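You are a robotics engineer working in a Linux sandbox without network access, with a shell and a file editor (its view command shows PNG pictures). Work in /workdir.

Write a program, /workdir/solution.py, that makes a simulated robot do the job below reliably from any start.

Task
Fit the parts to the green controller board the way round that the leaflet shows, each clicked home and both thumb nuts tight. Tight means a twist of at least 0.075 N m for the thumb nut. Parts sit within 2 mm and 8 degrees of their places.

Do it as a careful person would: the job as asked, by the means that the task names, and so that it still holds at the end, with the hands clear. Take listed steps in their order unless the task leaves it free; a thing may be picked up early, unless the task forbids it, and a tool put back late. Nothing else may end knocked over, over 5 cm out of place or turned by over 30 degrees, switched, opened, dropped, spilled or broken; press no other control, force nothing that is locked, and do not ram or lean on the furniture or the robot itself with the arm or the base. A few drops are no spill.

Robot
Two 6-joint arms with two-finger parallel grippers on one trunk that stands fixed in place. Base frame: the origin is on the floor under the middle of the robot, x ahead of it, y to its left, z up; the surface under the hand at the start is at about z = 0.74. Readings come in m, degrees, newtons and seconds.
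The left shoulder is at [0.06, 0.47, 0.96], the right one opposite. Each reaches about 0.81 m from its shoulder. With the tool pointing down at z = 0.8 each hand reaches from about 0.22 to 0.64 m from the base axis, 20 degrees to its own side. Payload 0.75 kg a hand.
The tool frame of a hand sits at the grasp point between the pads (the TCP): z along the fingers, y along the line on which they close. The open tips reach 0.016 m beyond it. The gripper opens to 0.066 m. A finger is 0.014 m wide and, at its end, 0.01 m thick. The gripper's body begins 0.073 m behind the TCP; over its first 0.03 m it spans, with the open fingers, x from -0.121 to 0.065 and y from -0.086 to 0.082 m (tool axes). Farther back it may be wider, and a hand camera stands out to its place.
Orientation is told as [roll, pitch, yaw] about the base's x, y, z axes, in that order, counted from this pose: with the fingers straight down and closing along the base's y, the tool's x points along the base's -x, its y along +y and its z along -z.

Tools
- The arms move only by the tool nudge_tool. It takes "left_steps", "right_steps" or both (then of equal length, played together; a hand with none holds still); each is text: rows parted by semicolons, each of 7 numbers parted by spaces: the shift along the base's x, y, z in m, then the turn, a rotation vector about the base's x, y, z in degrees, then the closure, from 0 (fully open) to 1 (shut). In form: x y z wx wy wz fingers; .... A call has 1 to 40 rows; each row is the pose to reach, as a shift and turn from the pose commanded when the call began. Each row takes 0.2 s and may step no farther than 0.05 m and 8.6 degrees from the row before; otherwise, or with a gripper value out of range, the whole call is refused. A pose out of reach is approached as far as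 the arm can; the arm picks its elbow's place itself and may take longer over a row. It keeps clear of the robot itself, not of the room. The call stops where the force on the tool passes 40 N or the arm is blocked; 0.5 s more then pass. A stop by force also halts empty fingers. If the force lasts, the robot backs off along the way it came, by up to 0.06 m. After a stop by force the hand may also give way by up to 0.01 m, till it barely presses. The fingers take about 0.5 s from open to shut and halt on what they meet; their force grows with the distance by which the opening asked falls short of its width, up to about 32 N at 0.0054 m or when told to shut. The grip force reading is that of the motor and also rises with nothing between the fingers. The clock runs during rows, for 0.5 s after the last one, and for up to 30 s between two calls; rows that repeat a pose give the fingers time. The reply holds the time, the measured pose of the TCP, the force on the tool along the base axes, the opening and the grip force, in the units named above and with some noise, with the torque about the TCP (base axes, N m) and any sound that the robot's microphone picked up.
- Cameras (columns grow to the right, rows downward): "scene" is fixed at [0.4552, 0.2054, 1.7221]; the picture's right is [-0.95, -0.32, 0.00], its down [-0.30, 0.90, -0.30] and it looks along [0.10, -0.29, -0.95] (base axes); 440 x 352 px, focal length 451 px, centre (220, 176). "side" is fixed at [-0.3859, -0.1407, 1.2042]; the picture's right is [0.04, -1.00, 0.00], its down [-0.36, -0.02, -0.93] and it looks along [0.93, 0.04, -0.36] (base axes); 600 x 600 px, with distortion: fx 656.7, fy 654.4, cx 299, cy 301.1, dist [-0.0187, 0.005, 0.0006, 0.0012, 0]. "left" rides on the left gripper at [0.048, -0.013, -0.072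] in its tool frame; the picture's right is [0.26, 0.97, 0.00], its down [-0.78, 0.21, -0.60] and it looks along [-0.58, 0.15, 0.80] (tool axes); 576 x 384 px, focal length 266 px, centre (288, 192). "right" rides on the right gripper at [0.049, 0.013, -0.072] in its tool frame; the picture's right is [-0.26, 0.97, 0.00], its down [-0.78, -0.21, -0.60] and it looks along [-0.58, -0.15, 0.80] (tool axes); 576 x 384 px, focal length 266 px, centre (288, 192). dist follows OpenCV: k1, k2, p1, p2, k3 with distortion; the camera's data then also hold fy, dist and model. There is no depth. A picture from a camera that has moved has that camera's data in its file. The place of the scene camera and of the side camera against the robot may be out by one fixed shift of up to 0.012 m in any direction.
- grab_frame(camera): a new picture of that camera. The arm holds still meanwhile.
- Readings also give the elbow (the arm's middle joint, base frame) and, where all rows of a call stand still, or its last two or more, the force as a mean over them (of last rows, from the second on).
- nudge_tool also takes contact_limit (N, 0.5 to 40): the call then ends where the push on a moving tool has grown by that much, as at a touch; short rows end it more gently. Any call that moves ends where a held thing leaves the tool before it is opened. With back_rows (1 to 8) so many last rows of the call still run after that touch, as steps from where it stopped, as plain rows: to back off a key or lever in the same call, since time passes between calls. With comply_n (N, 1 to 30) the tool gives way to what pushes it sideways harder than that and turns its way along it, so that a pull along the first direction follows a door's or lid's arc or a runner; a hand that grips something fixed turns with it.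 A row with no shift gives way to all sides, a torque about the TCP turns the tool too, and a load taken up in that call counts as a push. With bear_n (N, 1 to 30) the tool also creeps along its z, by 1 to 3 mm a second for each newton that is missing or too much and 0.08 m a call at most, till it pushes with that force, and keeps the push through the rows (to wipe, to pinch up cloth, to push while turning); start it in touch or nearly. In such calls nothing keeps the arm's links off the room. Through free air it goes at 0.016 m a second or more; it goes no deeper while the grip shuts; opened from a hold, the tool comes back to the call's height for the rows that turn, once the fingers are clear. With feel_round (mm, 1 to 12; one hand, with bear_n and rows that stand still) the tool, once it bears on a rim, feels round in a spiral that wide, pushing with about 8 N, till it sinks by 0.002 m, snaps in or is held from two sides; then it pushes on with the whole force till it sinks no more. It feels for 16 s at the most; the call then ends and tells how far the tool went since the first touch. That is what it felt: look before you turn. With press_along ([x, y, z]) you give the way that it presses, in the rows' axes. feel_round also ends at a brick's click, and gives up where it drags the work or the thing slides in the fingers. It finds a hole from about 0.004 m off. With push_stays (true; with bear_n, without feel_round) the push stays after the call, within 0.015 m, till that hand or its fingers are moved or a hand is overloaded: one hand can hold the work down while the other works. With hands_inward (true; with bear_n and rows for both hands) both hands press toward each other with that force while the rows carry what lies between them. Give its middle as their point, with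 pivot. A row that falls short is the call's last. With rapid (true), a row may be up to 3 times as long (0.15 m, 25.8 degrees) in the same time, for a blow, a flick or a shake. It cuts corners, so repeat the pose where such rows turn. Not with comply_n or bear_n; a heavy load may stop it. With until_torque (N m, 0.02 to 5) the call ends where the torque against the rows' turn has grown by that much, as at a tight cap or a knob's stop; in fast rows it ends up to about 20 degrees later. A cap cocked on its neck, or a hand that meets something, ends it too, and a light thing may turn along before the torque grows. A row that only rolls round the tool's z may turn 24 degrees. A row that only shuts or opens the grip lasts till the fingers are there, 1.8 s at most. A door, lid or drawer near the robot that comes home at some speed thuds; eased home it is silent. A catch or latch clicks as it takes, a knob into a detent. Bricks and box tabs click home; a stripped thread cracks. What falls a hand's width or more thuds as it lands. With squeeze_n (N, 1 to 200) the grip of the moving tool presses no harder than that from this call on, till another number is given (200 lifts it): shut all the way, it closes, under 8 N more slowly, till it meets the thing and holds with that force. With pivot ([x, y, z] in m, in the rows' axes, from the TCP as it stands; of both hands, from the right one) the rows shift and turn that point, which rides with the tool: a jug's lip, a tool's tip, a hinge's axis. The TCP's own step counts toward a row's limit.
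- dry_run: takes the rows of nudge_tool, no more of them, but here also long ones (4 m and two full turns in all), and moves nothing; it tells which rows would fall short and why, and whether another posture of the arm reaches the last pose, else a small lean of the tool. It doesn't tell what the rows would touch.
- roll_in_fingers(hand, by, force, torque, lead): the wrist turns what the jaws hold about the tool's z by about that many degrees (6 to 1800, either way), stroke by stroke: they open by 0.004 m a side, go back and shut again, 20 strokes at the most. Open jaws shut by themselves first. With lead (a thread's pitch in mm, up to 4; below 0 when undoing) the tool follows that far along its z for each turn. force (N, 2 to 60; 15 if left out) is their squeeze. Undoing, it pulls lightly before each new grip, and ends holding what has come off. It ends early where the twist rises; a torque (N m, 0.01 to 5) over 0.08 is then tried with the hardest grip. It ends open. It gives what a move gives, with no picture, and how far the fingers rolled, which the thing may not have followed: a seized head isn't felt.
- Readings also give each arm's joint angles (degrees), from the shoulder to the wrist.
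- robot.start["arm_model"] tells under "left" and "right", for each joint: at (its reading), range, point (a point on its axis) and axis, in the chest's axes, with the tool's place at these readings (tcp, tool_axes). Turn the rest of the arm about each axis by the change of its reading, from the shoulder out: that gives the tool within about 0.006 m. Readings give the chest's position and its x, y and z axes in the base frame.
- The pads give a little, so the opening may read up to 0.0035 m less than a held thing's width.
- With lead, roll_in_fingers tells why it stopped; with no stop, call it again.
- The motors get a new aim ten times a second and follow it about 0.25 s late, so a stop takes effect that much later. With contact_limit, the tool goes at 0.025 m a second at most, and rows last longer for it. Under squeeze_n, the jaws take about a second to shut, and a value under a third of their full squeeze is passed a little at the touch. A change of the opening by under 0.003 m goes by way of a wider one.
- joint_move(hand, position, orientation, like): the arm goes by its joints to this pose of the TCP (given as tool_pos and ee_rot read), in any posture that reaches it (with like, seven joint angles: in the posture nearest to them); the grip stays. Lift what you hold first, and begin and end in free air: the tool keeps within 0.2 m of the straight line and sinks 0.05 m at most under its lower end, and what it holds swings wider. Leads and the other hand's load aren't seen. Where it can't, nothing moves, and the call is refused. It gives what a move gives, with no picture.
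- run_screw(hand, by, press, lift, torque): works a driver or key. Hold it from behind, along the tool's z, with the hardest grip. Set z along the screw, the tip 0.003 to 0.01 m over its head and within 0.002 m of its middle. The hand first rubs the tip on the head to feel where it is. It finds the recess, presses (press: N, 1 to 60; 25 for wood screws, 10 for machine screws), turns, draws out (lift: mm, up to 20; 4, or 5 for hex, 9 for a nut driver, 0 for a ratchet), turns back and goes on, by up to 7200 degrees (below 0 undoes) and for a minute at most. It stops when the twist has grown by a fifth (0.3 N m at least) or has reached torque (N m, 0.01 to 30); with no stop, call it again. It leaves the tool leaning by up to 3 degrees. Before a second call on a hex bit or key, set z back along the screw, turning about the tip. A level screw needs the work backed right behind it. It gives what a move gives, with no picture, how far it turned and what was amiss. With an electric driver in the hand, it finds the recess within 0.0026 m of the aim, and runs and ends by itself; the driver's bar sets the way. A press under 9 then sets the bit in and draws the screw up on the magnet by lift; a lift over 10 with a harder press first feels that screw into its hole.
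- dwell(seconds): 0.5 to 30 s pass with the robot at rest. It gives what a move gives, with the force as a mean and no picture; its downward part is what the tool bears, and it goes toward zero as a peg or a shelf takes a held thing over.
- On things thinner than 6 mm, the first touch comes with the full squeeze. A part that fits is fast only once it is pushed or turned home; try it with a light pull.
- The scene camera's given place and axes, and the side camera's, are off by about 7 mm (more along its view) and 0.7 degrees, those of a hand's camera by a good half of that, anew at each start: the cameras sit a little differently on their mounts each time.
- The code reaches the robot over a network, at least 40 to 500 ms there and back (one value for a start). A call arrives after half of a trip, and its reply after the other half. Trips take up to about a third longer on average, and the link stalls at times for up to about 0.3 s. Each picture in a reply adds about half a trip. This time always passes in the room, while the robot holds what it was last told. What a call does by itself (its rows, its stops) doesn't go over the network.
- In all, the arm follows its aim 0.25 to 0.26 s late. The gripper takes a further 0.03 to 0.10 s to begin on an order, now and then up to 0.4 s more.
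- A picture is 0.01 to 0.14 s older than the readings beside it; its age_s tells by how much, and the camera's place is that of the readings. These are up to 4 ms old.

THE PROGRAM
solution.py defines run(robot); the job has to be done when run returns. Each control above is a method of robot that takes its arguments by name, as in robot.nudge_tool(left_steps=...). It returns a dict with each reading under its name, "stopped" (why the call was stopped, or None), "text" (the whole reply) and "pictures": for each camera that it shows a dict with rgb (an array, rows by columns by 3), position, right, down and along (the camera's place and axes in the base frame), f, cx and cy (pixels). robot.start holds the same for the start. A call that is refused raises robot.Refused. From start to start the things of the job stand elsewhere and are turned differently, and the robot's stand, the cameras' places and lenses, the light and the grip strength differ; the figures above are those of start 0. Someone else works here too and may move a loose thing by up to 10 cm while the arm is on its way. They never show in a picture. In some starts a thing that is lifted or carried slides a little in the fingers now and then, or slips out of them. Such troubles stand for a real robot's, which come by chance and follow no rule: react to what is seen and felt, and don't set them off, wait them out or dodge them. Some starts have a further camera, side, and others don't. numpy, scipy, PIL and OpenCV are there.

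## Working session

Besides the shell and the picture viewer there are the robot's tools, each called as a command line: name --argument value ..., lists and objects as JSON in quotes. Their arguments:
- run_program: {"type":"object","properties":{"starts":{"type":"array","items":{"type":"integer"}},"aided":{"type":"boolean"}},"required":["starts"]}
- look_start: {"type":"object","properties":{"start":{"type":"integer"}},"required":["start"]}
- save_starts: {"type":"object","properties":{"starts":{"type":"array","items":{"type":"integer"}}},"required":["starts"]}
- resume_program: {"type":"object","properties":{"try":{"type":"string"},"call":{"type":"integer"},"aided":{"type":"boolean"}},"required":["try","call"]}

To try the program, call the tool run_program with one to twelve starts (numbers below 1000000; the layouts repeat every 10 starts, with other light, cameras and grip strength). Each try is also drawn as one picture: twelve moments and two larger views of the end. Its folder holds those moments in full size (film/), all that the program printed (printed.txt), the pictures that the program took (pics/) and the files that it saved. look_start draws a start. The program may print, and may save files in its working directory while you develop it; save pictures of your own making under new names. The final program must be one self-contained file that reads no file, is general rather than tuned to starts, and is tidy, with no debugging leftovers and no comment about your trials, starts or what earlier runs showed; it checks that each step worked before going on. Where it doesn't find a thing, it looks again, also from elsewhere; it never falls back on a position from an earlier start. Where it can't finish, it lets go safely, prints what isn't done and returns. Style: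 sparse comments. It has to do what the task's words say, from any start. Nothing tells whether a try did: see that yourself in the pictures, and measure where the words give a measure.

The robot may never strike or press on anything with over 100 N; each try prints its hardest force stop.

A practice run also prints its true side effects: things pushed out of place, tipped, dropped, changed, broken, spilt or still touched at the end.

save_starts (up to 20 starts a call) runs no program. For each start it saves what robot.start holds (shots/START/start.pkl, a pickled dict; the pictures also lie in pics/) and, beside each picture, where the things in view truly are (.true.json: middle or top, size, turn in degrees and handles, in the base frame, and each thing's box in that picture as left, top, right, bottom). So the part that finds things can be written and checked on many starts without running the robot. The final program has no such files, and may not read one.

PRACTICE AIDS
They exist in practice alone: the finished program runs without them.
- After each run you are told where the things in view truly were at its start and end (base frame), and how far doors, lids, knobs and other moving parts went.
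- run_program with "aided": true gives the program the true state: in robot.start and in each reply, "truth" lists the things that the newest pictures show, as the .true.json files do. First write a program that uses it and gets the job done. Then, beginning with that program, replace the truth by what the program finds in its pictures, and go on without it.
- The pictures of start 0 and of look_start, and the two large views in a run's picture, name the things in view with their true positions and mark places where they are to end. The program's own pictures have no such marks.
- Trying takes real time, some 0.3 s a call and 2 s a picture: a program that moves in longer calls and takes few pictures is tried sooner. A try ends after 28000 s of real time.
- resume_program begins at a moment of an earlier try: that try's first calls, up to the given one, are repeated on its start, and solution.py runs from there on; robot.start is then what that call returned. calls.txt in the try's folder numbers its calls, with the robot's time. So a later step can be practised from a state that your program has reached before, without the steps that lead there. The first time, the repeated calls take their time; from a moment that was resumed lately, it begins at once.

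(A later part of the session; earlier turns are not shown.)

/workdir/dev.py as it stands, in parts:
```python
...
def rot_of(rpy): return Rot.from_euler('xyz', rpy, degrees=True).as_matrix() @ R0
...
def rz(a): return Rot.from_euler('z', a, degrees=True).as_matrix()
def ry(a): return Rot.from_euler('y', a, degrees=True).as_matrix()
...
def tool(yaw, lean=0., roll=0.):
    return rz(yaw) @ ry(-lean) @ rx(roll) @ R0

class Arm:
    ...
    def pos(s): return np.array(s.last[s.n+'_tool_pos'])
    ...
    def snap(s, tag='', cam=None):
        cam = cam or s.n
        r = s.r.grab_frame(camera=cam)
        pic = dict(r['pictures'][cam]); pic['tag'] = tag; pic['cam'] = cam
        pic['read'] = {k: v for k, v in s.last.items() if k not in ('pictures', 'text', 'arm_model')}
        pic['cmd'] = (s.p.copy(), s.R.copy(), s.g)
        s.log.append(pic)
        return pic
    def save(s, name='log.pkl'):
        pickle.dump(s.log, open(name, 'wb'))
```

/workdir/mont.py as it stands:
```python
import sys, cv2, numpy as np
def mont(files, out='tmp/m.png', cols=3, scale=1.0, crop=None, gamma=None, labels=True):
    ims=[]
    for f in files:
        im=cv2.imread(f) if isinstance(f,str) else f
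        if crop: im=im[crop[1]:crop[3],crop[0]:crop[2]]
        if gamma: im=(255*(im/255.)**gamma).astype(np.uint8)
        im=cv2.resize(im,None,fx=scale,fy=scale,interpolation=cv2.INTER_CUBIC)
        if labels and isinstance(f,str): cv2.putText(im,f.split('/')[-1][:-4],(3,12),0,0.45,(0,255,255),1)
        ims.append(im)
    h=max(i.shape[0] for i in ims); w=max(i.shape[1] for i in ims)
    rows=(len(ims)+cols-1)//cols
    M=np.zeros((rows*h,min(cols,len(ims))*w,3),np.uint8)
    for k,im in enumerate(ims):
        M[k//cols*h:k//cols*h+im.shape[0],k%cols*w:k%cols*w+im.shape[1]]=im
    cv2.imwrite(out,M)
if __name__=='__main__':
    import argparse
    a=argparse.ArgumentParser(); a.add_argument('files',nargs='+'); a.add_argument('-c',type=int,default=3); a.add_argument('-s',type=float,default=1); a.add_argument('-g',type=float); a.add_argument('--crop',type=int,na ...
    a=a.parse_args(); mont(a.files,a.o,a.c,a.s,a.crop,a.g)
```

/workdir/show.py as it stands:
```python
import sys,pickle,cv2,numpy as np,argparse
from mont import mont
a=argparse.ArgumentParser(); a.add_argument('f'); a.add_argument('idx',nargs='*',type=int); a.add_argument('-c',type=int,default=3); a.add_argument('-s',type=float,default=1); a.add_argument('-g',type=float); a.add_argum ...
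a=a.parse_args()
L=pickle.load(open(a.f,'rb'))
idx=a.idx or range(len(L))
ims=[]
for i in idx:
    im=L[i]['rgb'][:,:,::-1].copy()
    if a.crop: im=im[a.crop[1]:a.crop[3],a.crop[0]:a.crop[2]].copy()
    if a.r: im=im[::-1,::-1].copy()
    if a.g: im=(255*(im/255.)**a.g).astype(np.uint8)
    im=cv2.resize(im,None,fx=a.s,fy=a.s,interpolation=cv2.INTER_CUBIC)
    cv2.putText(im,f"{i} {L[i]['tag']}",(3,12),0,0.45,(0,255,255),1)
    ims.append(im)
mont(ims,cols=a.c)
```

View /workdir/tmp/m.png

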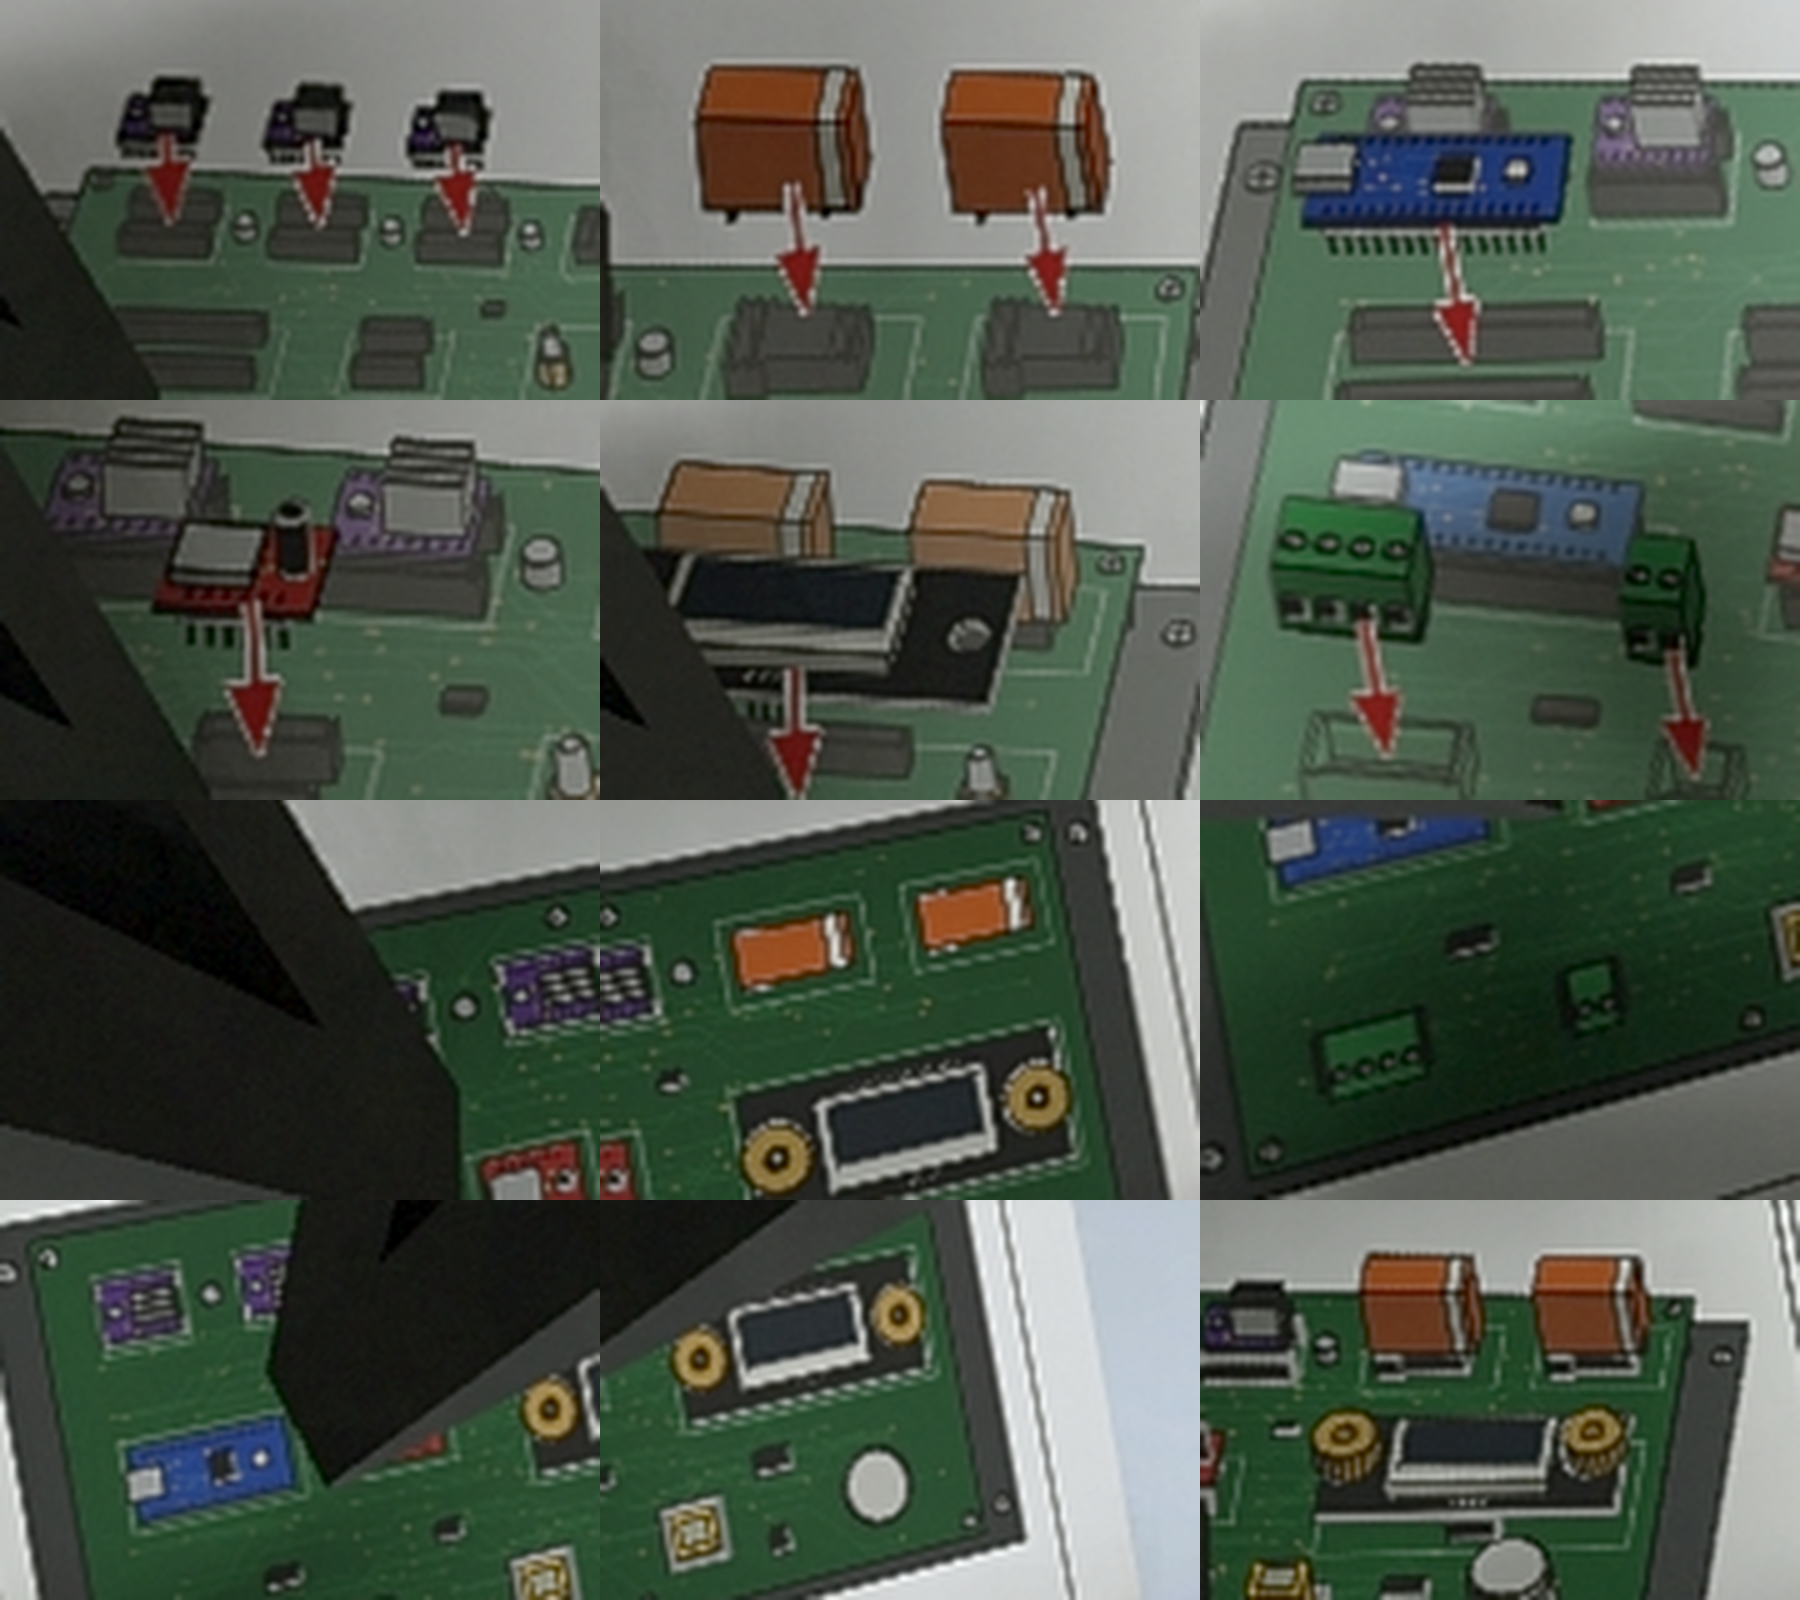

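```bash
cd /workdir
cat >> dev.py <<'EOF'

def rays(pic, uv):
    uv = np.asarray(uv, float)
    x = (uv[..., 0]-pic['cx'])/pic['f']; y = (uv[..., 1]-pic['cy'])/pic.get('fy', pic['f'])
    return x[..., None]*pic['right'] + y[..., None]*pic['down'] + pic['along']
def onplane(pic, uv, z):
    d = rays(pic, uv); t = (z-pic['position'][2])/d[..., 2]
    return pic['position'] + t[..., None]*d
def project(pic, P):
    d = np.asarray(P)-pic['position']; z = d@pic['along']
    return np.stack([pic['cx']+pic['f']*(d@pic['right'])/z, pic['cy']+pic.get('fy', pic['f'])*(d@pic['down'])/z], -1)
def ortho(pic, z, x0, x1, y0, y1, res):
    xs = np.arange(x1, x0, -res); ys = np.arange(y1, y0, -res)
    X, Y = np.meshgrid(xs, ys, indexing='ij')
    uv = project(pic, np.stack([X, Y, np.full_like(X, z)], -1)).astype(np.float32)
    return cv2.remap(pic['rgb'], uv[..., 0], uv[..., 1], cv2.INTER_CUBIC)
EOF
python3 -c "
from dev import *
from mont import mont
ims=[]
for s in range(10):
    st=pickle.load(open(f'shots/{s+(10 if s in (1,9) else 0)}/start.pkl','rb'))
    im=ortho(st['pictures']['scene'],0.757,0.15,0.85,-0.55,0.55,0.002)[:,:,::-1].copy()
    im=(255*(im/255.)**0.7).astype(np.uint8)
    for x in np.arange(0.2,0.85,0.1):
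        for y in np.arange(-0.5,0.55,0.1): cv2.circle(im,(int(round((0.55-y)/.002)),int(round((0.85-x)/.002))),1,(0,0,255),-1)
    for sy in (0.47,-0.47): cv2.circle(im,(int(round((0.55-sy)/.002)),int(round((0.85-0.06)/.002))),int(.59/.002),(0,255,255),1)
    cv2.putText(im,str(s),(3,15),0,0.6,(0,255,255),1)
    ims.append(im)
mont(ims,cols=3)
"
```

```text
(no output)
```

View /workdir/tmp/m.png

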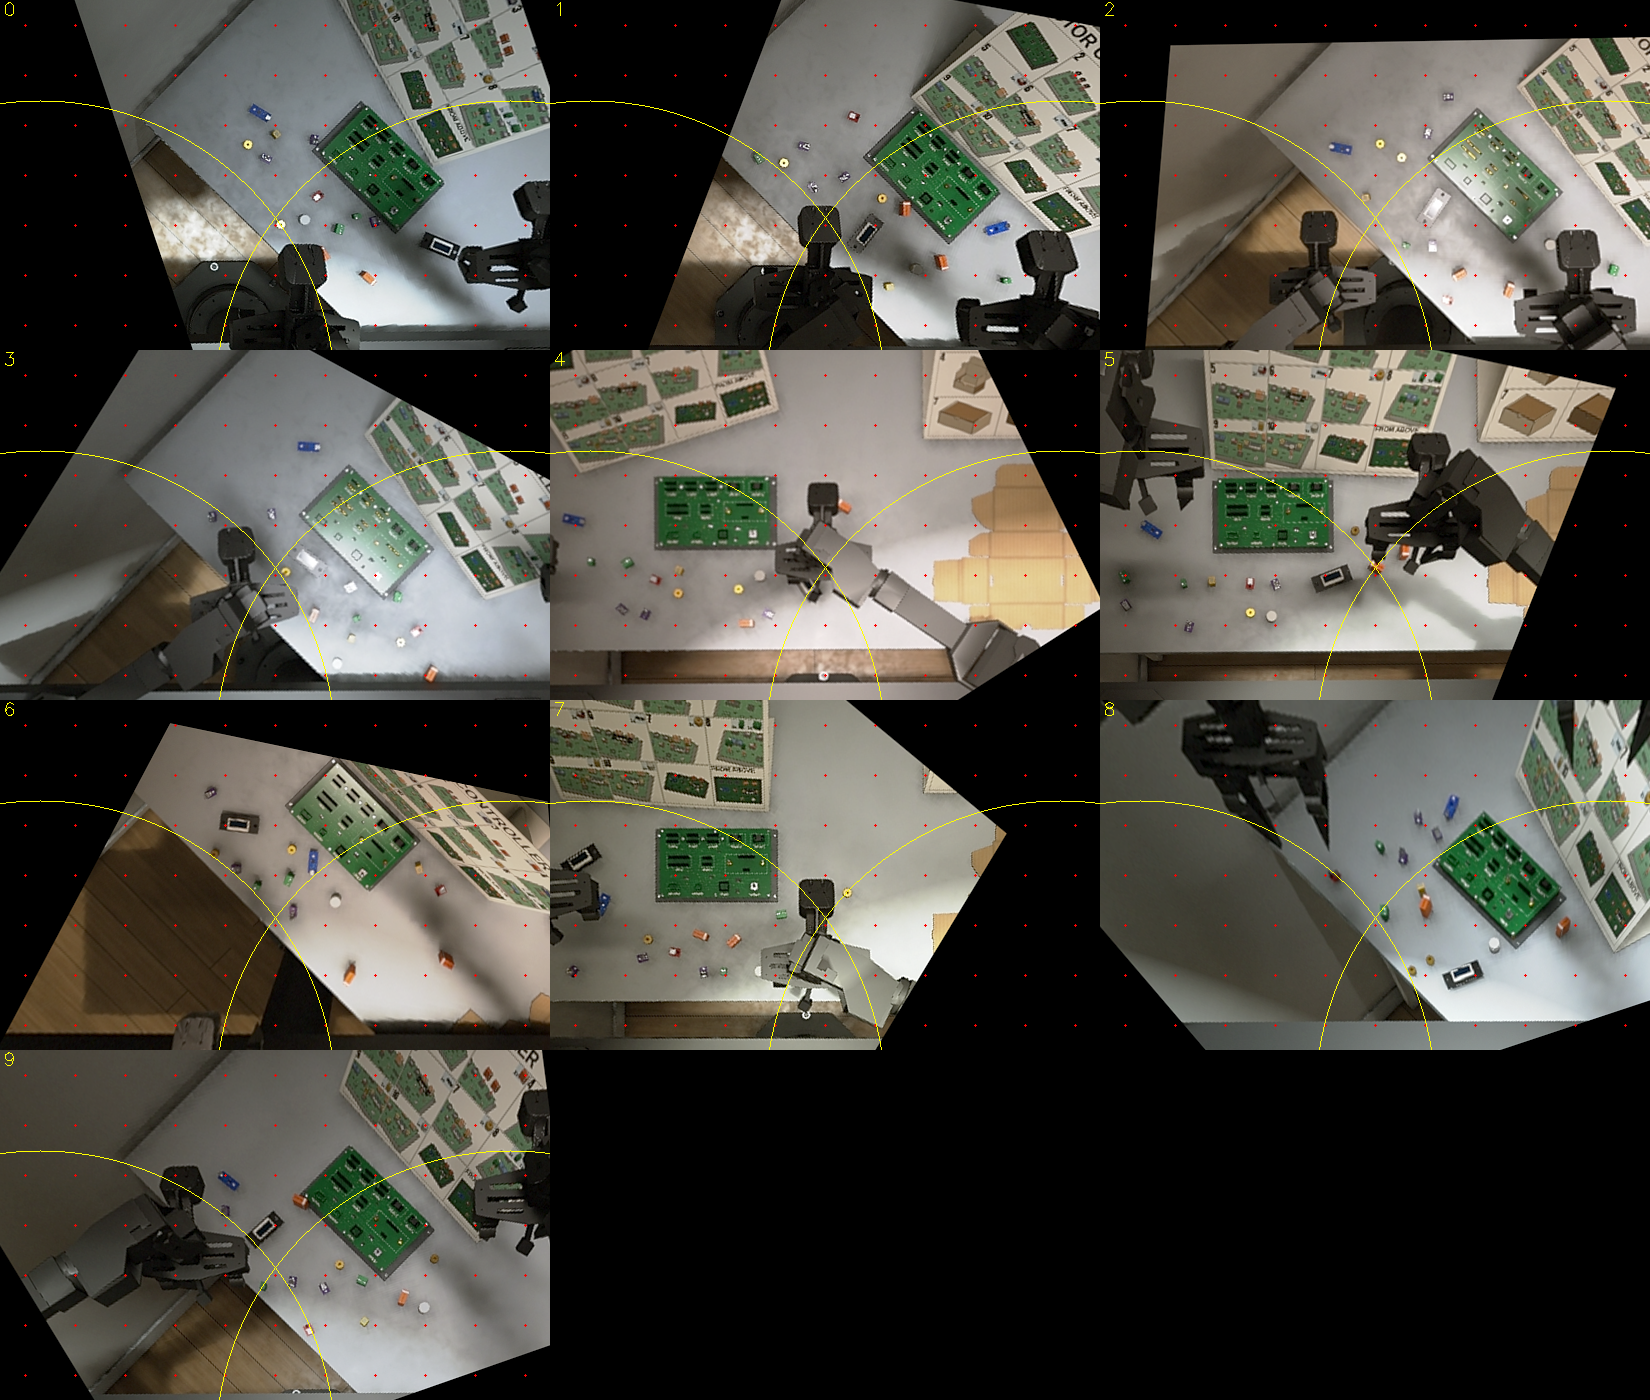

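```bash
cd /workdir; cat >> dev.py <<'EOF'

SH = {'left': np.array([0.06, 0.47, 0.96]), 'right': np.array([0.06, -0.47, 0.96])}
L1, L2, L3, KINK = 0.30594, 0.3, 0.1997, 11.31
def ik(side, p, R):
    """waist (ccw), shoulder, elbow, forearm roll, wrist pitch, wrist roll; None if out of reach"""
    w = np.asarray(p) - R[:, 2]*L3 - SH[side]
    r = np.hypot(w[0], w[1]); d = np.hypot(r, w[2])
    c = (d*d-L1*L1-L2*L2)/(2*L1*L2)
    if abs(c) > 1: return None
    bend = np.arccos(c)
    a1 = np.arctan2(r, w[2]) - np.arctan2(L2*np.sin(bend), L1+L2*np.cos(bend))
    q0 = np.degrees(np.arctan2(w[1], w[0])); q1 = np.degrees(a1)-KINK; q2 = np.degrees(bend)+KINK
    F = rz(q0) @ ry(q1+q2)
    M = F.T @ R @ rz(180)
    q4 = np.degrees(np.arccos(np.clip(M[2, 2], -1, 1)))
    q3 = np.degrees(np.arctan2(M[1, 2], M[0, 2]))
    q5 = np.degrees(np.arctan2(M[2, 1], -M[2, 0]))
    return np.array([q0, q1, q2, q3, q4, (q5+360) % 360-180])
def ok(side, p, R):
    q = ik(side, p, R)
    return q is not None and q[1] < 67 and 20 < q[2] < 172 and abs(q[3]) < 100 and 8 < q[4] < 122 and abs(q[5]) < 168
EOF
python3 -c "
from dev import *
for f in ['runs/004_start3/log.pkl']:
  for p in pickle.load(open(f,'rb')):
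    r=p['read']
    for s in ('right','left')[:1+(p['tag']=='leaf 0.15 0.235')]:
        print(np.round(ik(s,r[s+'_tool_pos'],rot_of(r[s+'_ee_rot'])),1), r[s+'_joint angles'])
"
```

```text
[ 24.8  -2.2 120.8 -49.8  62.6 103.7] [24.8, -2.1, 0.0, 120.7, -49.8, 62.6, 103.6]
[-58.1  47.5  34.6   0.1  98.9 -58. ] [58.1, 47.8, 0.0, 34.2, 0.0, 99.1, 57.9]
[ 27.4  14.8  99.3 -47.7  67.8 101. ] [27.4, 14.9, 0.0, 99.2, -47.7, 67.8, 100.9]
[ 29.1  33.   70.4 -45.1  76.4  93.9] [29.1, 33.1, 0.0, 70.2, -45.0, 76.5, 93.8]
[ 30.   62.9  15.4 -43.6  96.   76.1] [30.0, 63.1, 0.0, 15.0, -43.6, 96.1, 75.9]
[ 33.6  60.5  37.5 -43.8  84.7  92. ] [33.6, 60.6, 0.0, 37.3, -43.8, 84.8, 92.0]
[ 33.6  36.2  82.7 -47.3  69.8 107.3] [33.6, 36.3, 0.0, 82.6, -47.3, 69.8, 107.2]
[ 32.6  19.7 110.3 -51.7  61.6 116.3] [32.6, 19.7, 0.0, 110.3, -51.7, 61.7, 116.3]
[ 31.7   4.8 132.2 -55.7  56.7 122.9] [31.7, 4.8, 0.0, 132.2, -55.7, 56.7, 122.8]
[ 28.9   9.2 133.7 -41.1  41.7 115.3] [28.8, 9.3, 0.0, 133.6, -41.0, 41.6, 115.1]
[ 30.4  22.4 112.5 -35.3  48.7 109.1] [30.4, 22.4, 0.0, 112.4, -35.1, 48.7, 108.9]
[ 31.7  37.3  85.4 -30.2  59.8 101.9] [31.7, 37.4, 0.0, 85.3, -30.2, 59.8, 101.8]
[ 32.3  59.8  42.2 -26.4  78.5  91.8] [32.3, 60.0, 0.0, 41.8, -26.3, 78.7, 91.7]
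```

```bash
cd /workdir; cat >> dev.py <<'EOF'

def travel(A, p, R, up=0.87, g=None):
    """lift, turn the wrist the allowed way round, go down"""
    p = np.array(p, float)
    q0, q1 = ik(A.n, A.p, A.R), ik(A.n, p, R)
    ang = np.degrees(np.linalg.norm(Rot.from_matrix(R @ A.R.T).as_rotvec()))
    way = []
    if np.linalg.norm(p[:2]-A.p[:2]) > 0.07 or ang > 40:
        a = A.p.copy(); a[2] = max(a[2], up); b = p.copy(); b[2] = max(b[2], up)
        way.append((a, A.R))
        if abs(q0[5]-q1[5]) > 120:
            yaw0 = np.degrees(np.arctan2(-A.R[0, 1], A.R[1, 1])); yaw1 = np.degrees(np.arctan2(-R[0, 1], R[1, 1]))
            rad = (q0[0]+q1[0])/2
            f = lambda y: (y-rad+180) % 360-180
            m = (a+b)/2
            v = m-SH[A.n]; r = np.hypot(*v[:2])
            if r > 0.56: m[:2] = SH[A.n][:2]+v[:2]*0.56/r
            way.append((m, tool(rad+(f(yaw0)+f(yaw1))/2)))
        way.append((b, R))
    way.append((p, R))
    rows = []; cp, cR = A.p, A.R; g = A.g if g is None else g
    for wp, wR in way:
        d = wp-cp; w = Rot.from_matrix(wR @ cR.T).as_rotvec(degrees=True)
        n = int(np.ceil(max(np.linalg.norm(d)/0.045, np.linalg.norm(w)/8.)))
        for k in range(1, n+1): rows.append((cp+d*k/n, Rot.from_rotvec(w*k/n, degrees=True).as_matrix() @ cR))
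        cp, cR = wp, wR
    rows.append((p, R))
    while rows:
        part, rows = rows[:20], rows[20:]
        t = ';'.join(' '.join('%.5f' % v for v in [*(a-A.p), *Rot.from_matrix(b @ A.R.T).as_rotvec(degrees=True), g]) for a, b in part)
        r = A.r.nudge_tool(**{A.n+'_steps': t}); A.p, A.R = part[-1]; A.last = r; A.g = g
        if r['stopped']: print('STOP', r['stopped'])
    if np.linalg.norm(A.pos()-p) > 0.015: print('OFF', p, A.pos(), r['text'][-300:])
    return r
def park(A):
    s = 1 if A.n == 'left' else -1
    travel(A, [0.25, 0.52*s, 1.0], tool(0), up=1.0)
EOF
cat > solution.py <<'EOF'
import sys; sys.path.insert(0,'/workdir')
from dev import *
def run(robot):
    left = robot.start['left_tool_pos'][1] > 0.2
    A = Arm(robot,'left' if left else 'right'); B = Arm(robot,'right' if left else 'left')
    park(B)
    c, yaw = (np.array([0.524,0.22,0]),0) if left else (np.array([0.486,-0.184,0]),-45)
    X = rz(yaw)@[0,-1,0]; Y = rz(yaw)@[1,0,0]
    views=[]
    for dy,lean,z,pts in (
        (0,0,0.90,[(0,0.0)]),
        (0,0,0.82,[(-0.08,-0.02),(0,-0.02),(0.08,-0.02),(0.08,0.02),(0,0.02),(-0.08,0.02)]),
        (0,0,0.81,[(-0.07,0.05),(0,0.05),(0.07,0.05)] if left else []),
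        (0,25,0.81,[(0.08,0.02),(0,0.02),(-0.08,0.02),(-0.08,-0.02),(0,-0.02),(0.08,-0.02)]),
        (90,0,0.815,[(0.07,0.02),(0.02,0.02),(-0.03,0.02),(-0.08,0.02),(-0.08,-0.04),(-0.02,-0.04),(0.05,-0.04)]),
        (90,25,0.81,[(0.05,0.02),(-0.02,0.02),(-0.08,0.02),(-0.08,-0.04),(-0.02,-0.04),(0.05,-0.04)]),
        (-90,0,0.815,[(0.09,0.02),(0.03,0.02),(-0.03,0.02),(-0.03,-0.04),(0.03,-0.04),(0.09,-0.04)]),
        (-90,20,0.81,[(0.08,0.02),(-0.02,0.02),(0.0,-0.04),(0.08,-0.04)]),
        (-170 if left else 170,0,0.815,[(0.07,-0.04),(0.0,-0.04),(-0.07,-0.04),(-0.07,0.01),(0,0.01),(0.07,0.01)])):
        for a,b in pts:
            p=c+a*X+b*Y+[0,0,z]; R=tool(yaw+dy,lean)
            if not ok(A.n,p,R) or not ok(A.n,[p[0],p[1],0.85],R): print('skip',dy,lean,a,b); continue
            travel(A,p,R,up=0.82)
            A.snap(f'b {dy} {lean} {a} {b}')
    A.save()
EOF
```

```text
(no output)
```

run_program --starts '[4,3]'

```text
start 4: the program ran to its end; ended at 75 s after 88 calls; force stops 2, the hardest at 47 N; side effects: none; picture: runs/005_start4/film.png
truly, at the start (base frame, m): driver module middle [0.318, 0.096, 0.751], turned -118.0 degrees; driver module middle [0.33, 0.391, 0.751], turned -133.0 degrees; driver module middle [0.319, 0.344, 0.751], turned -28.0 degrees; plug-in relay middle [0.53, -0.057, 0.755], turned 58.0 degrees; plug-in relay middle [0.298, 0.139, 0.755], turned -89.0 degrees; processor module middle [0.509, 0.485, 0.747], turned 77.0 degrees; radio module middle [0.388, 0.323, 0.751], turned -112.0 degrees; wide terminal block middle [0.421, 0.377, 0.751], turned 121.0 degrees; narrow terminal block middle [0.424, 0.449, 0.751], turned 81.0 degrees; cartridge fuse middle [0.406, 0.274, 0.751], turned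 -26.0 degrees; display module middle [0.382, 0.022, 0.748], turned -146.0 degrees; thumb nut middle [0.368, 0.156, 0.746], turned 97.0 degrees; thumb nut middle [0.361, 0.277, 0.746], turned 177.0 degrees; push-on knob middle [0.395, 0.113, 0.748], turned -9.0 degrees; brown mailer left inner wall middle [0.385, -0.264, 0.741], turned to -0.0 degrees (shut 90.0, open 0.0); brown mailer left wall top middle [0.385, -0.293, 0.741], turned to -0.0 degrees (shut 90.0, open 0.0)
truly, at the end (base frame, m): driver module middle [0.318, 0.096, 0.751], turned -118.0 degrees; driver module middle [0.33, 0.391, 0.751], turned -133.0 degrees; driver module middle [0.319, 0.344, 0.751], turned -28.0 degrees; plug-in relay middle [0.53, -0.057, 0.755], turned 58.0 degrees; plug-in relay middle [0.298, 0.139, 0.755], turned -89.0 degrees; processor module middle [0.509, 0.485, 0.747], turned 77.0 degrees; radio module middle [0.388, 0.323, 0.751], turned -112.0 degrees; wide terminal block middle [0.421, 0.377, 0.751], turned 121.0 degrees; narrow terminal block middle [0.424, 0.449, 0.751], turned 81.0 degrees; cartridge fuse middle [0.406, 0.274, 0.751], turned -26.0 degrees; display module middle [0.382, 0.022, 0.748], turned -146.0 degrees; thumb nut middle [0.368, 0.156, 0.746], turned 97.0 degrees; thumb nut middle [0.361, 0.277, 0.746], turned 177.0 degrees; push-on knob middle [0.395, 0.113, 0.748], turned -9.0 degrees; controller leaflet middle [0.758, 0.301, 0.873], turned -73.0 degrees; brown mailer right front ear middle [0.314, -0.522, 0.741], turned to -0.0 degrees (shut 90.0, open 0.0)
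truly, parts that move: brown mailer left inner wall turns from 90 (shut) to 0 (open) degrees: -0 at the start, -0 to -0 on the way, -0 at the end; brown mailer left wall top turns from 90 (shut) to 0 (open) degrees: -0 at the start, -0 to -0 on the way, -0 at the end; brown mailer right front ear turns from 90 (shut) to 0 (open) degrees: -0 at the start, -0 to -0 on the way, -0 at the end; brown mailer front wall turns from 90 (shut) to 0 (open) degrees: 0 at the start, 0 to 0 on the way, 0 at the end

right_elbow: [-0.037, -0.4412, 1.2481]
left joints allow a turn about the tool's z of: [100.0, -240.0]
chest position: [-0.0001, 0.0001, 0.9599]
chest axes: [[1.0, 0.0, 0.0], [0.0, 1.0, 0.0], [0.0, 0.0, 1.0]]
stops so far: 1, the hardest at 47 N
OFF [0.484 0.15  0.815] [0.5346 0.1744 0.7998] nt angles: [-15.6, -30.7, 0.0, 128.1, 1.3, 83.2, -15.8]
right_elbow: [-0.037, -0.4412, 1.2481]
left joints allow a turn about the tool's z of: [30.0, -310.0]
chest position: [-0.0001, 0.0001, 0.9599]
chest axes: [[1.0, 0.0, 0.0], [0.0, 1.0, 0.0], [0.0, 0.0, 1.0]]
stops so far: 1, the hardest at 47 N
OFF [0.484 0.22  0.815] [0.5301 0.2387 0.7866] nt angles: [-15.7, -30.7, 0.0, 128.1, 1.3, 83.2, -15.8]
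right_elbow: [-0.037, -0.4412, 1.2481]
left joints allow a turn about the tool's z of: [30.0, -320.0]
chest position: [-0.0001, 0.0001, 0.9599]
chest axes: [[1.0, 0.0, 0.0], [0.0, 1.0, 0.0], [0.0, 0.0, 1.0]]
stops so far: 1, the hardest at 47 N
STOP stopped in row 4 (left hand): the force on the tool passed its limit at 40 N (the readings are from after the stop); the commanded pose is now the measured one
OFF [0.484 0.29  0.815] [0.5297 0.2451 0.7928] [-0.0001, 0.0001, 0.9599]
chest axes: [[1.0, 0.0001, 0.0], [-0.0001, 1.0, 0.0001], [0.0, -0.0001, 1.0]]
stops so far: 2, the hardest at 47 N
stopped in row 4 (left hand): the force on the tool passed its limit at 40 N (the readings are from after the stop); the commanded pose is now the measured one
OFF [0.534 0.29  0.815] [0.5795 0.2418 0.7908] nt angles: [-15.7, -30.7, 0.0, 128.2, 1.3, 83.1, -15.8]
right_elbow: [-0.037, -0.4412, 1.2481]
left joints allow a turn about the tool's z of: [20.0, -320.0]
chest position: [-0.0001, 0.0001, 0.9599]
chest axes: [[1.0, 0.0, 0.0], [0.0, 1.0, 0.0], [0.0, 0.0, 1.0]]
stops so far: 2, the hardest at 47 N
OFF [0.534 0.22  0.815] [0.5797 0.1734 0.791 ] nt angles: [-15.7, -30.7, 0.0, 128.2, 1.3, 83.1, -15.8]
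right_elbow: [-0.037, -0.4412, 1.2481]
left joints allow a turn about the tool's z of: [30.0, -310.0]
chest position: [-0.0001, 0.0001, 0.9599]
chest axes: [[1.0, 0.0, 0.0], [0.0, 1.0, 0.0], [0.0, 0.0, 1.0]]
stops so far: 2, the hardest at 47 N
OFF [0.534 0.15  0.815] [0.5797 0.1717 0.7884] nt angles: [-15.7, -30.7, 0.0, 128.2, 1.3, 83.1, -15.8]
right_elbow: [-0.037, -0.4412, 1.2481]
left joints allow a turn about the tool's z of: [30.0, -310.0]
chest position: [-0.0001, 0.0001, 0.9599]
chest axes: [[1.0, 0.0, 0.0], [0.0, 1.0, 0.0], [0.0, 0.0, 1.0]]
stops so far: 2, the hardest at 47 N

start 3: the program ran to its end; ended at 70 s after 75 calls; force stops 0; side effects: none; picture: runs/005_start3/film.png
truly, at the start (base frame, m): driver module middle [0.516, 0.002, 0.751], turned -172.0 degrees; driver module middle [0.365, -0.158, 0.751], turned 116.0 degrees; driver module middle [0.51, 0.122, 0.751], turned -176.0 degrees; plug-in relay middle [0.31, -0.084, 0.755], turned -23.0 degrees; plug-in relay middle [0.193, -0.32, 0.755], turned -32.0 degrees; processor module middle [0.651, -0.075, 0.747], turned 86.0 degrees; radio module middle [0.274, -0.293, 0.751], turned -55.0 degrees; wide terminal block middle [0.345, -0.254, 0.751], turned -11.0 degrees; narrow terminal block middle [0.303, -0.171, 0.751], turned 22.0 degrees; cartridge fuse middle [0.262, -0.16, 0.751], turned 163.0 degrees; display module middle [0.421, -0.071, 0.748], turned -129.0 degrees; thumb nut middle [0.252, -0.26, 0.746], turned -27.0 degrees; thumb nut middle [0.397, -0.027, 0.746], turned -155.0 degrees; push-on knob middle [0.21, -0.13, 0.748], turned -39.0 degrees; controller leaflet middle [0.563, -0.387, 0.873], turned -144.0 degrees; mailer leaflet middle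 [0.204, -0.809, 0.873], turned -135.0 degrees
truly, at the end (base frame, m): driver module middle [0.516, 0.002, 0.751], turned -172.0 degrees; driver module middle [0.365, -0.158, 0.751], turned 116.0 degrees; driver module middle [0.51, 0.122, 0.751], turned -176.0 degrees; plug-in relay middle [0.31, -0.084, 0.755], turned -23.0 degrees; plug-in relay middle [0.193, -0.32, 0.755], turned -32.0 degrees; processor module middle [0.651, -0.075, 0.747], turned 86.0 degrees; radio module middle [0.274, -0.293, 0.751], turned -55.0 degrees; wide terminal block middle [0.345, -0.254, 0.751], turned -11.0 degrees; narrow terminal block middle [0.303, -0.171, 0.751], turned 22.0 degrees; cartridge fuse middle [0.262, -0.16, 0.751], turned 163.0 degrees; display module middle [0.421, -0.071, 0.748], turned -129.0 degrees; thumb nut middle [0.252, -0.26, 0.746], turned -27.0 degrees; thumb nut middle [0.397, -0.027, 0.746], turned -155.0 degrees; push-on knob middle [0.21, -0.13, 0.748], turned -39.0 degrees; controller leaflet middle [0.563, -0.387, 0.873], turned -144.0 degrees
truly, parts that move: brown mailer left inner wall turns from 90 (shut) to 0 (open) degrees: -0 at the start, -0 to -0 on the way, -0 at the end
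allow a turn about the tool's z of: [70.0, -280.0]
chest position: [-0.0, 0.0001, 0.9598]
chest axes: [[1.0, 0.0, 0.0], [0.0, 1.0, 0.0], [0.0, 0.0, 1.0]]
OFF [ 0.51428427 -0.09914719  0.815     ] [ 0.5095 -0.1036  0.791 ] h: 0.066
right_finger_force: 0.0
right_joint angles: [39.1, 62.4, 0.0, 38.3, 0.3, 81.7, -6.1]
right_elbow: [0.2929, -0.2823, 1.0455]
right joints allow a turn about the tool's z of: [180.0, -170.0]
chest position: [-0.0, 0.0001, 0.9598]
chest axes: [[1.0, 0.0, 0.0], [0.0, 1.0, 0.0], [0.0, 0.0, 1.0]]
OFF [ 0.47185786 -0.14157359  0.815     ] [ 0.4656 -0.1445  0.796 ] th: 0.066
right_finger_force: 0.1
right_joint angles: [38.6, 46.0, 0.0, 69.7, 0.3, 66.5, -6.6]
right_elbow: [0.2636, -0.3084, 1.124]
right joints allow a turn about the tool's z of: [180.0, -160.0]
chest position: [-0.0, 0.0001, 0.9598]
chest axes: [[1.0, 0.0, 0.0], [0.0, 1.0, 0.0], [0.0, 0.0, 1.0]]
OFF [ 0.51428427 -0.09914719  0.81      ] [ 0.509 -0.105  0.791] : 0.066
right_finger_force: 0.1
right_joint angles: [38.0, 43.2, 0.0, 79.8, 5.5, 34.1, -10.8]
right_elbow: [0.2565, -0.3159, 1.1406]
right joints allow a turn about the tool's z of: [180.0, -160.0]
chest position: [-0.0, 0.0001, 0.9598]
chest axes: [[1.0, 0.0, 0.0], [0.0, 1.0, 0.0], [0.0, 0.0, 1.0]]
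OFF [ 0.47185786 -0.14157359  0.81      ] [ 0.4641 -0.1435  0.7905] h: 0.066
right_finger_force: 0.1
right_joint angles: [37.7, 34.3, 0.0, 97.6, 7.6, 25.4, -13.6]
right_elbow: [0.233, -0.3366, 1.1731]
right joints allow a turn about the tool's z of: [190.0, -160.0]
chest position: [-0.0, 0.0001, 0.9598]
chest axes: [[1.0, 0.0, 0.0], [0.0, 1.0, 0.0], [0.0, 0.0, 1.0]]
skip -90 0 -0.03 -0.04
skip -90 0 0.03 -0.04
skip -90 0 0.09 -0.04
OFF [ 0.44357359 -0.25471068  0.81      ] [ 0.4375 -0.2566  0.7961] h: 0.066
right_finger_force: 0.0
right_joint angles: [31.6, 44.3, 0.0, 76.5, -4.6, 81.9, 167.9]
right_elbow: [0.2779, -0.3387, 1.1322]
right joints allow a turn about the tool's z of: [0.0, -340.0]
chest position: [-0.0, 0.0001, 0.9598]
chest axes: [[1.0, 0.0, 0.0], [0.0, 1.0, 0.0], [0.0, 0.0, 1.0]]
skip -90 20 -0.02 0.02
skip -90 20 0.0 -0.04
skip -90 20 0.08 -0.04
OFF [ 0.49307107 -0.19107107  0.815     ] [ 0.4874 -0.1934  0.7962] h: 0.066
right_finger_force: 0.1
right_joint angles: [32.5, 44.3, 0.0, 72.9, 1.1, 65.7, -92.9]
right_elbow: [0.2739, -0.3337, 1.1332]
right joints allow a turn about the tool's z of: [260.0, -80.0]
chest position: [-0.0, 0.0001, 0.9598]
chest axes: [[1.0, 0.0, 0.0], [0.0, 1.0, 0.0], [0.0, 0.0, 1.0]]
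```

```bash
cd /workdir; python3 -c "
from dev import *
for f,s in [('runs/005_start4/log.pkl','left'),('runs/005_start3/log.pkl','right')]:
  print(f)
  for i,p in enumerate(pickle.load(open(f,'rb'))):
    r=p['read']
    if i>26 and s=='left': break
    e=Rot.from_matrix(rot_of(r[s+'_ee_rot'])@p['cmd'][1].T).as_rotvec(degrees=True)
    print(i,p['tag'], np.round((r[s+'_tool_pos']-p['cmd'][0])*1000,1), np.round(e,1), r[s+'_force'], [ (k,v) for k,v in r.items() if not k.startswith(('left','right','chest','clock','stopped')) or 'short' in k])
" | cut -c1-260
```

```text
runs/005_start4/log.pkl
0 b 0 0 0 0.0 [-2.6  2.6 -4.7] [ 0.5 -0.  -0.3] [-15.2, 8.5, -2.6] []
1 b 0 0 -0.08 -0.02 [ -6.6   1.6 -16.5] [ 0.9  1.5 -0. ] [14.5, -6.3, -4.5] []
2 b 0 0 0 -0.02 [-3.5  3.4 -1.9] [ 0.3 -0.2  0. ] [-13.2, 7.9, 1.3] []
3 b 0 0 0.08 -0.02 [-2.7  3.4 -2.5] [ 0.5 -0.1  0. ] [-15.3, 10.6, 0.9] []
4 b 0 0 0.08 0.02 [-3.5  1.2 -3.1] [ 0.5 -0.1  0.1] [-20.5, 13.8, 0.0] []
5 b 0 0 0 0.02 [ -7.4   4.4 -22.6] [1.3 1.7 0.1] [18.3, -10.5, -4.7] []
6 b 0 0 -0.08 0.02 [ -4.9   3.1 -18.5] [ 1.   1.6 -0. ] [17.1, -6.8, -4.4] []
7 b 0 0 -0.07 0.05 [-3.5  2.  -1.9] [ 0.4 -0.1  0. ] [-17.2, 6.9, 1.1] []
8 b 0 0 0 0.05 [-1.5  4.1 -2.9] [ 0.5  0.2 -0. ] [-18.2, 9.4, 2.3] []
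9 b 0 25 0.08 0.02 [ -2.9   6.3 -17. ] [1.4 1.  0.1] [11.3, -9.6, -2.1] []
10 b 0 25 0 0.02 [ -4.    2.1 -17.4] [ 1.2  1.3 -0.2] [11.1, -8.4, -5.7] []
11 b 0 25 -0.08 0.02 [ -4.4   1.5 -13.8] [ 0.7  1.  -0.2] [9.8, -4.2, -2.4] []
12 b 0 25 -0.08 -0.02 [ -3.    3.3 -14.6] [0.9 1.2 0.1] [11.4, -4.9, -6.3] []
13 b 0 25 0 -0.02 [-3.6  5.4 -1.9] [ 0.5 -0.   0.1] [-9.3, 5.8, 3.8] []
14 b 0 25 0.08 -0.02 [-3.2  5.7 -2.7] [ 0.6 -0.   0.1] [-8.8, 9.3, 2.8] []
15 b 90 0 0.07 0.02 [-2.7  1.8 -3.6] [ 1.7  0.8 -0.2] [-19.6, 12.4, 1.8] []
16 b 90 0 0.02 0.02 [ -7.2   3.6 -23.6] [2.4 2.5 0.3] [19.7, -11.6, -5.2] []
17 b 90 0 -0.03 0.02 [ -6.6   1.9 -18.8] [2.1 2.5 0.1] [17.9, -9.2, -4.2] []
18 b 90 0 -0.08 0.02 [ -6.3   1.3 -17.6] [1.8 2.5 0.1] [15.0, -5.4, -3.6] []
19 b 90 0 -0.08 -0.04 [ -3.4   4.7 -13.9] [1.8 2.3 0.1] [13.4, -6.0, -4.6] []
20 b 90 0 -0.02 -0.04 [-3.4  2.9 -1.3] [1.3 0.7 0. ] [-11.7, 7.3, 0.9] []
21 b 90 0 0.05 -0.04 [-2.8  3.7 -1.3] [1.5 0.6 0. ] [-13.9, 9.9, 1.0] []
22 b 90 25 -0.02 0.02 [-5.   0.8 -2.7] [ 1.1  1.2 -0. ] [-18.0, 11.6, 3.8] []
23 b 90 25 -0.08 0.02 [ -6.7   3.  -20.3] [1.8 2.5 0.1] [18.3, -10.1, -5.6] []
24 b 90 25 -0.08 -0.04 [ -3.2   4.2 -14.4] [2.  2.3 0. ] [13.4, -7.7, -4.9] []
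25 b 90 25 -0.02 -0.04 [-2.8  2.5  1.1] [ 1.3  0.8 -0. ] [-13.5, 9.5, 1.8] []
26 b 90 25 0.05 -0.04 [-0.6  3.1  0.4] [ 1.6  0.8 -0.1] [-14.8, 15.3, 2.2] []
runs/005_start3/log.pkl
0 b 0 0 0 0.0 [-0.2 -4.  -1.8] [-1.1  0.3  0.1] [-14.4, -11.4, -1.8] []
1 b 0 0 -0.08 -0.02 [-2.4 -3.5 -4.8] [-1.3  0.4  0.1] [-21.2, -16.2, -0.2] []
2 b 0 0 0 -0.02 [ -8.   -4.7 -18.7] [-2.3  1.7 -0. ] [14.3, 11.6, -4.2] []
3 b 0 0 0.08 -0.02 [ -6.5  -2.  -12.3] [-2.   1.4 -0. ] [9.7, 8.6, -4.2] []
4 b 0 0 0.08 0.02 [-5.  -2.5 -4.9] [-1.3  0.4  0.1] [-10.4, -5.3, -0.2] []
5 b 0 0 0 0.02 [-2.5 -3.7 -2.6] [-1.3  0.1  0.1] [-12.7, -9.0, 0.5] []
6 b 0 0 -0.08 0.02 [-0.1 -6.6 -4.9] [-1.6  0.4  0.1] [-21.5, -13.3, 0.9] []
7 b 0 25 0.08 0.02 [-2.8 -4.4 -9.5] [-1.9  1.  -0.5] [10.2, 7.2, -4.3] []
8 b 0 25 0 0.02 [-1.  -4.2  0.4] [-1.3  0.1 -0.3] [-11.8, -9.2, 2.0] []
9 b 0 25 -0.08 0.02 [-0.7 -3.6 -2.7] [-1.3  0.1 -0.3] [-19.7, -18.1, 1.6] []
10 b 0 25 -0.08 -0.02 [-0.5 -2.9 -7.9] [-1.4  0.3 -0.1] [8.8, 7.1, 0.0] []
11 b 0 25 0 -0.02 [ -5.6  -6.1 -17.1] [-2.4  1.4 -0.3] [11.4, 12.4, -4.8] []
12 b 0 25 0.08 -0.02 [ -5.5  -3.7 -10.8] [-2.   0.9 -0.4] [8.1, 7.9, -3.5] []
13 b 90 0 0.07 0.02 [-4.8 -2.6 -0.7] [0.4 0.5 0.1] [-9.8, -5.2, 2.6] []
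14 b 90 0 0.02 0.02 [-4.1 -2.8 -1.5] [0.3 0.3 0.1] [-12.0, -8.6, 1.7] []
15 b 90 0 -0.03 0.02 [-4.6 -2.6 -2.1] [0.2 0.4 0.1] [-14.4, -10.6, 1.0] []
16 b 90 0 -0.08 0.02 [-3.2 -2.1 -3.8] [ 0.1  0.4 -0. ] [-21.8, -14.8, -0.1] []
17 b 90 0 -0.08 -0.04 [ -4.8  -4.5 -24. ] [-1.3  2.   0.1] [22.6, 18.0, -3.5] []
18 b 90 0 -0.02 -0.04 [ -6.3  -2.9 -19. ] [-1.1  1.8  0.1] [15.0, 12.5, -4.5] []
19 b 90 0 0.05 -0.04 [ -3.1  -2.6 -14. ] [-0.9  1.6  0.1] [12.0, 10.0, -3.6] []
20 b 90 25 0.05 0.02 [ -5.4  -0.4 -13.2] [-0.5  1.6  0.3] [11.0, 5.4, -4.9] []
21 b 90 25 -0.02 0.02 [-3.9 -3.8 -2.1] [ 0.2  0.2 -0.2] [-10.6, -7.8, 2.1] []
22 b 90 25 -0.08 0.02 [-5.2 -4.5 -4.2] [ 0.1  0.4 -0.1] [-13.5, -8.1, 3.0] []
23 b 90 25 -0.08 -0.04 [ -5.3  -5.9 -19. ] [-1.   1.5 -0. ] [12.3, 9.1, -4.8] []
24 b 90 25 -0.02 -0.04 [ -7.8  -1.9 -19.5] [-1.   1.5  0.1] [10.9, 8.4, -5.6] []
25 b 90 25 0.05 -0.04 [ -4.4  -1.3 -12.4] [-0.7  1.4  0.2] [8.5, 8.4, -6.2] []
26 b -90 0 0.09 0.02 [-0.9  0.6  0.1] [-1.3  1.4  0.2] [6.1, 3.0, 2.7] []
27 b -90 0 0.03 0.02 [-2.2 -2.3 -0.9] [-1.2  1.3 -0.1] [-12.3, -7.8, 1.4] []
28 b -90 0 -0.03 0.02 [-2.3 -5.1 -1.7] [-1.3  1.5 -0.1] [-15.9, -11.1, 0.3] []
29 b -90 20 0.08 0.02 [ -6.1  -1.9 -13.9] [-1.6  2.6  0.1] [13.8, 9.1, -4.5] []
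30 b 170 0 0.07 -0.04 [-5.  -4.3 -4.7] [-0.5  2.2 -0.3] [-4.3, -3.4, -1.2] []
31 b 170 0 0.0 -0.04 [-4.4 -2.2  1.2] [ 0.2  1.5 -0.1] [-12.4, -10.3, 0.9] []
32 b 170 0 -0.07 -0.04 [-3.4  0.5 -0.2] [ 0.2  1.6 -0.1] [-19.0, -15.6, 0.8] []
33 b 170 0 -0.07 0.01 [-4.2  3.7 -0.4] [ 0.2  1.6 -0.1] [-21.7, -14.7, 0.5] []
34 b 170 0 0 0.01 [ -5.7  -2.3 -18.8] [-0.8  3.  -0.1] [15.7, 10.9, -4.5] []
35 b 170 0 0.07 0.01 [ -4.7   0.6 -12. ] [-0.5  2.7  0. ] [11.7, 8.7, -4.2] []
```

```bash
cd /workdir
python3 show.py runs/005_start3/log.pkl 0 5 8 14 21 24 -r -c 2 -s 1.55 -g 0.6
```

```text
(no output)
```

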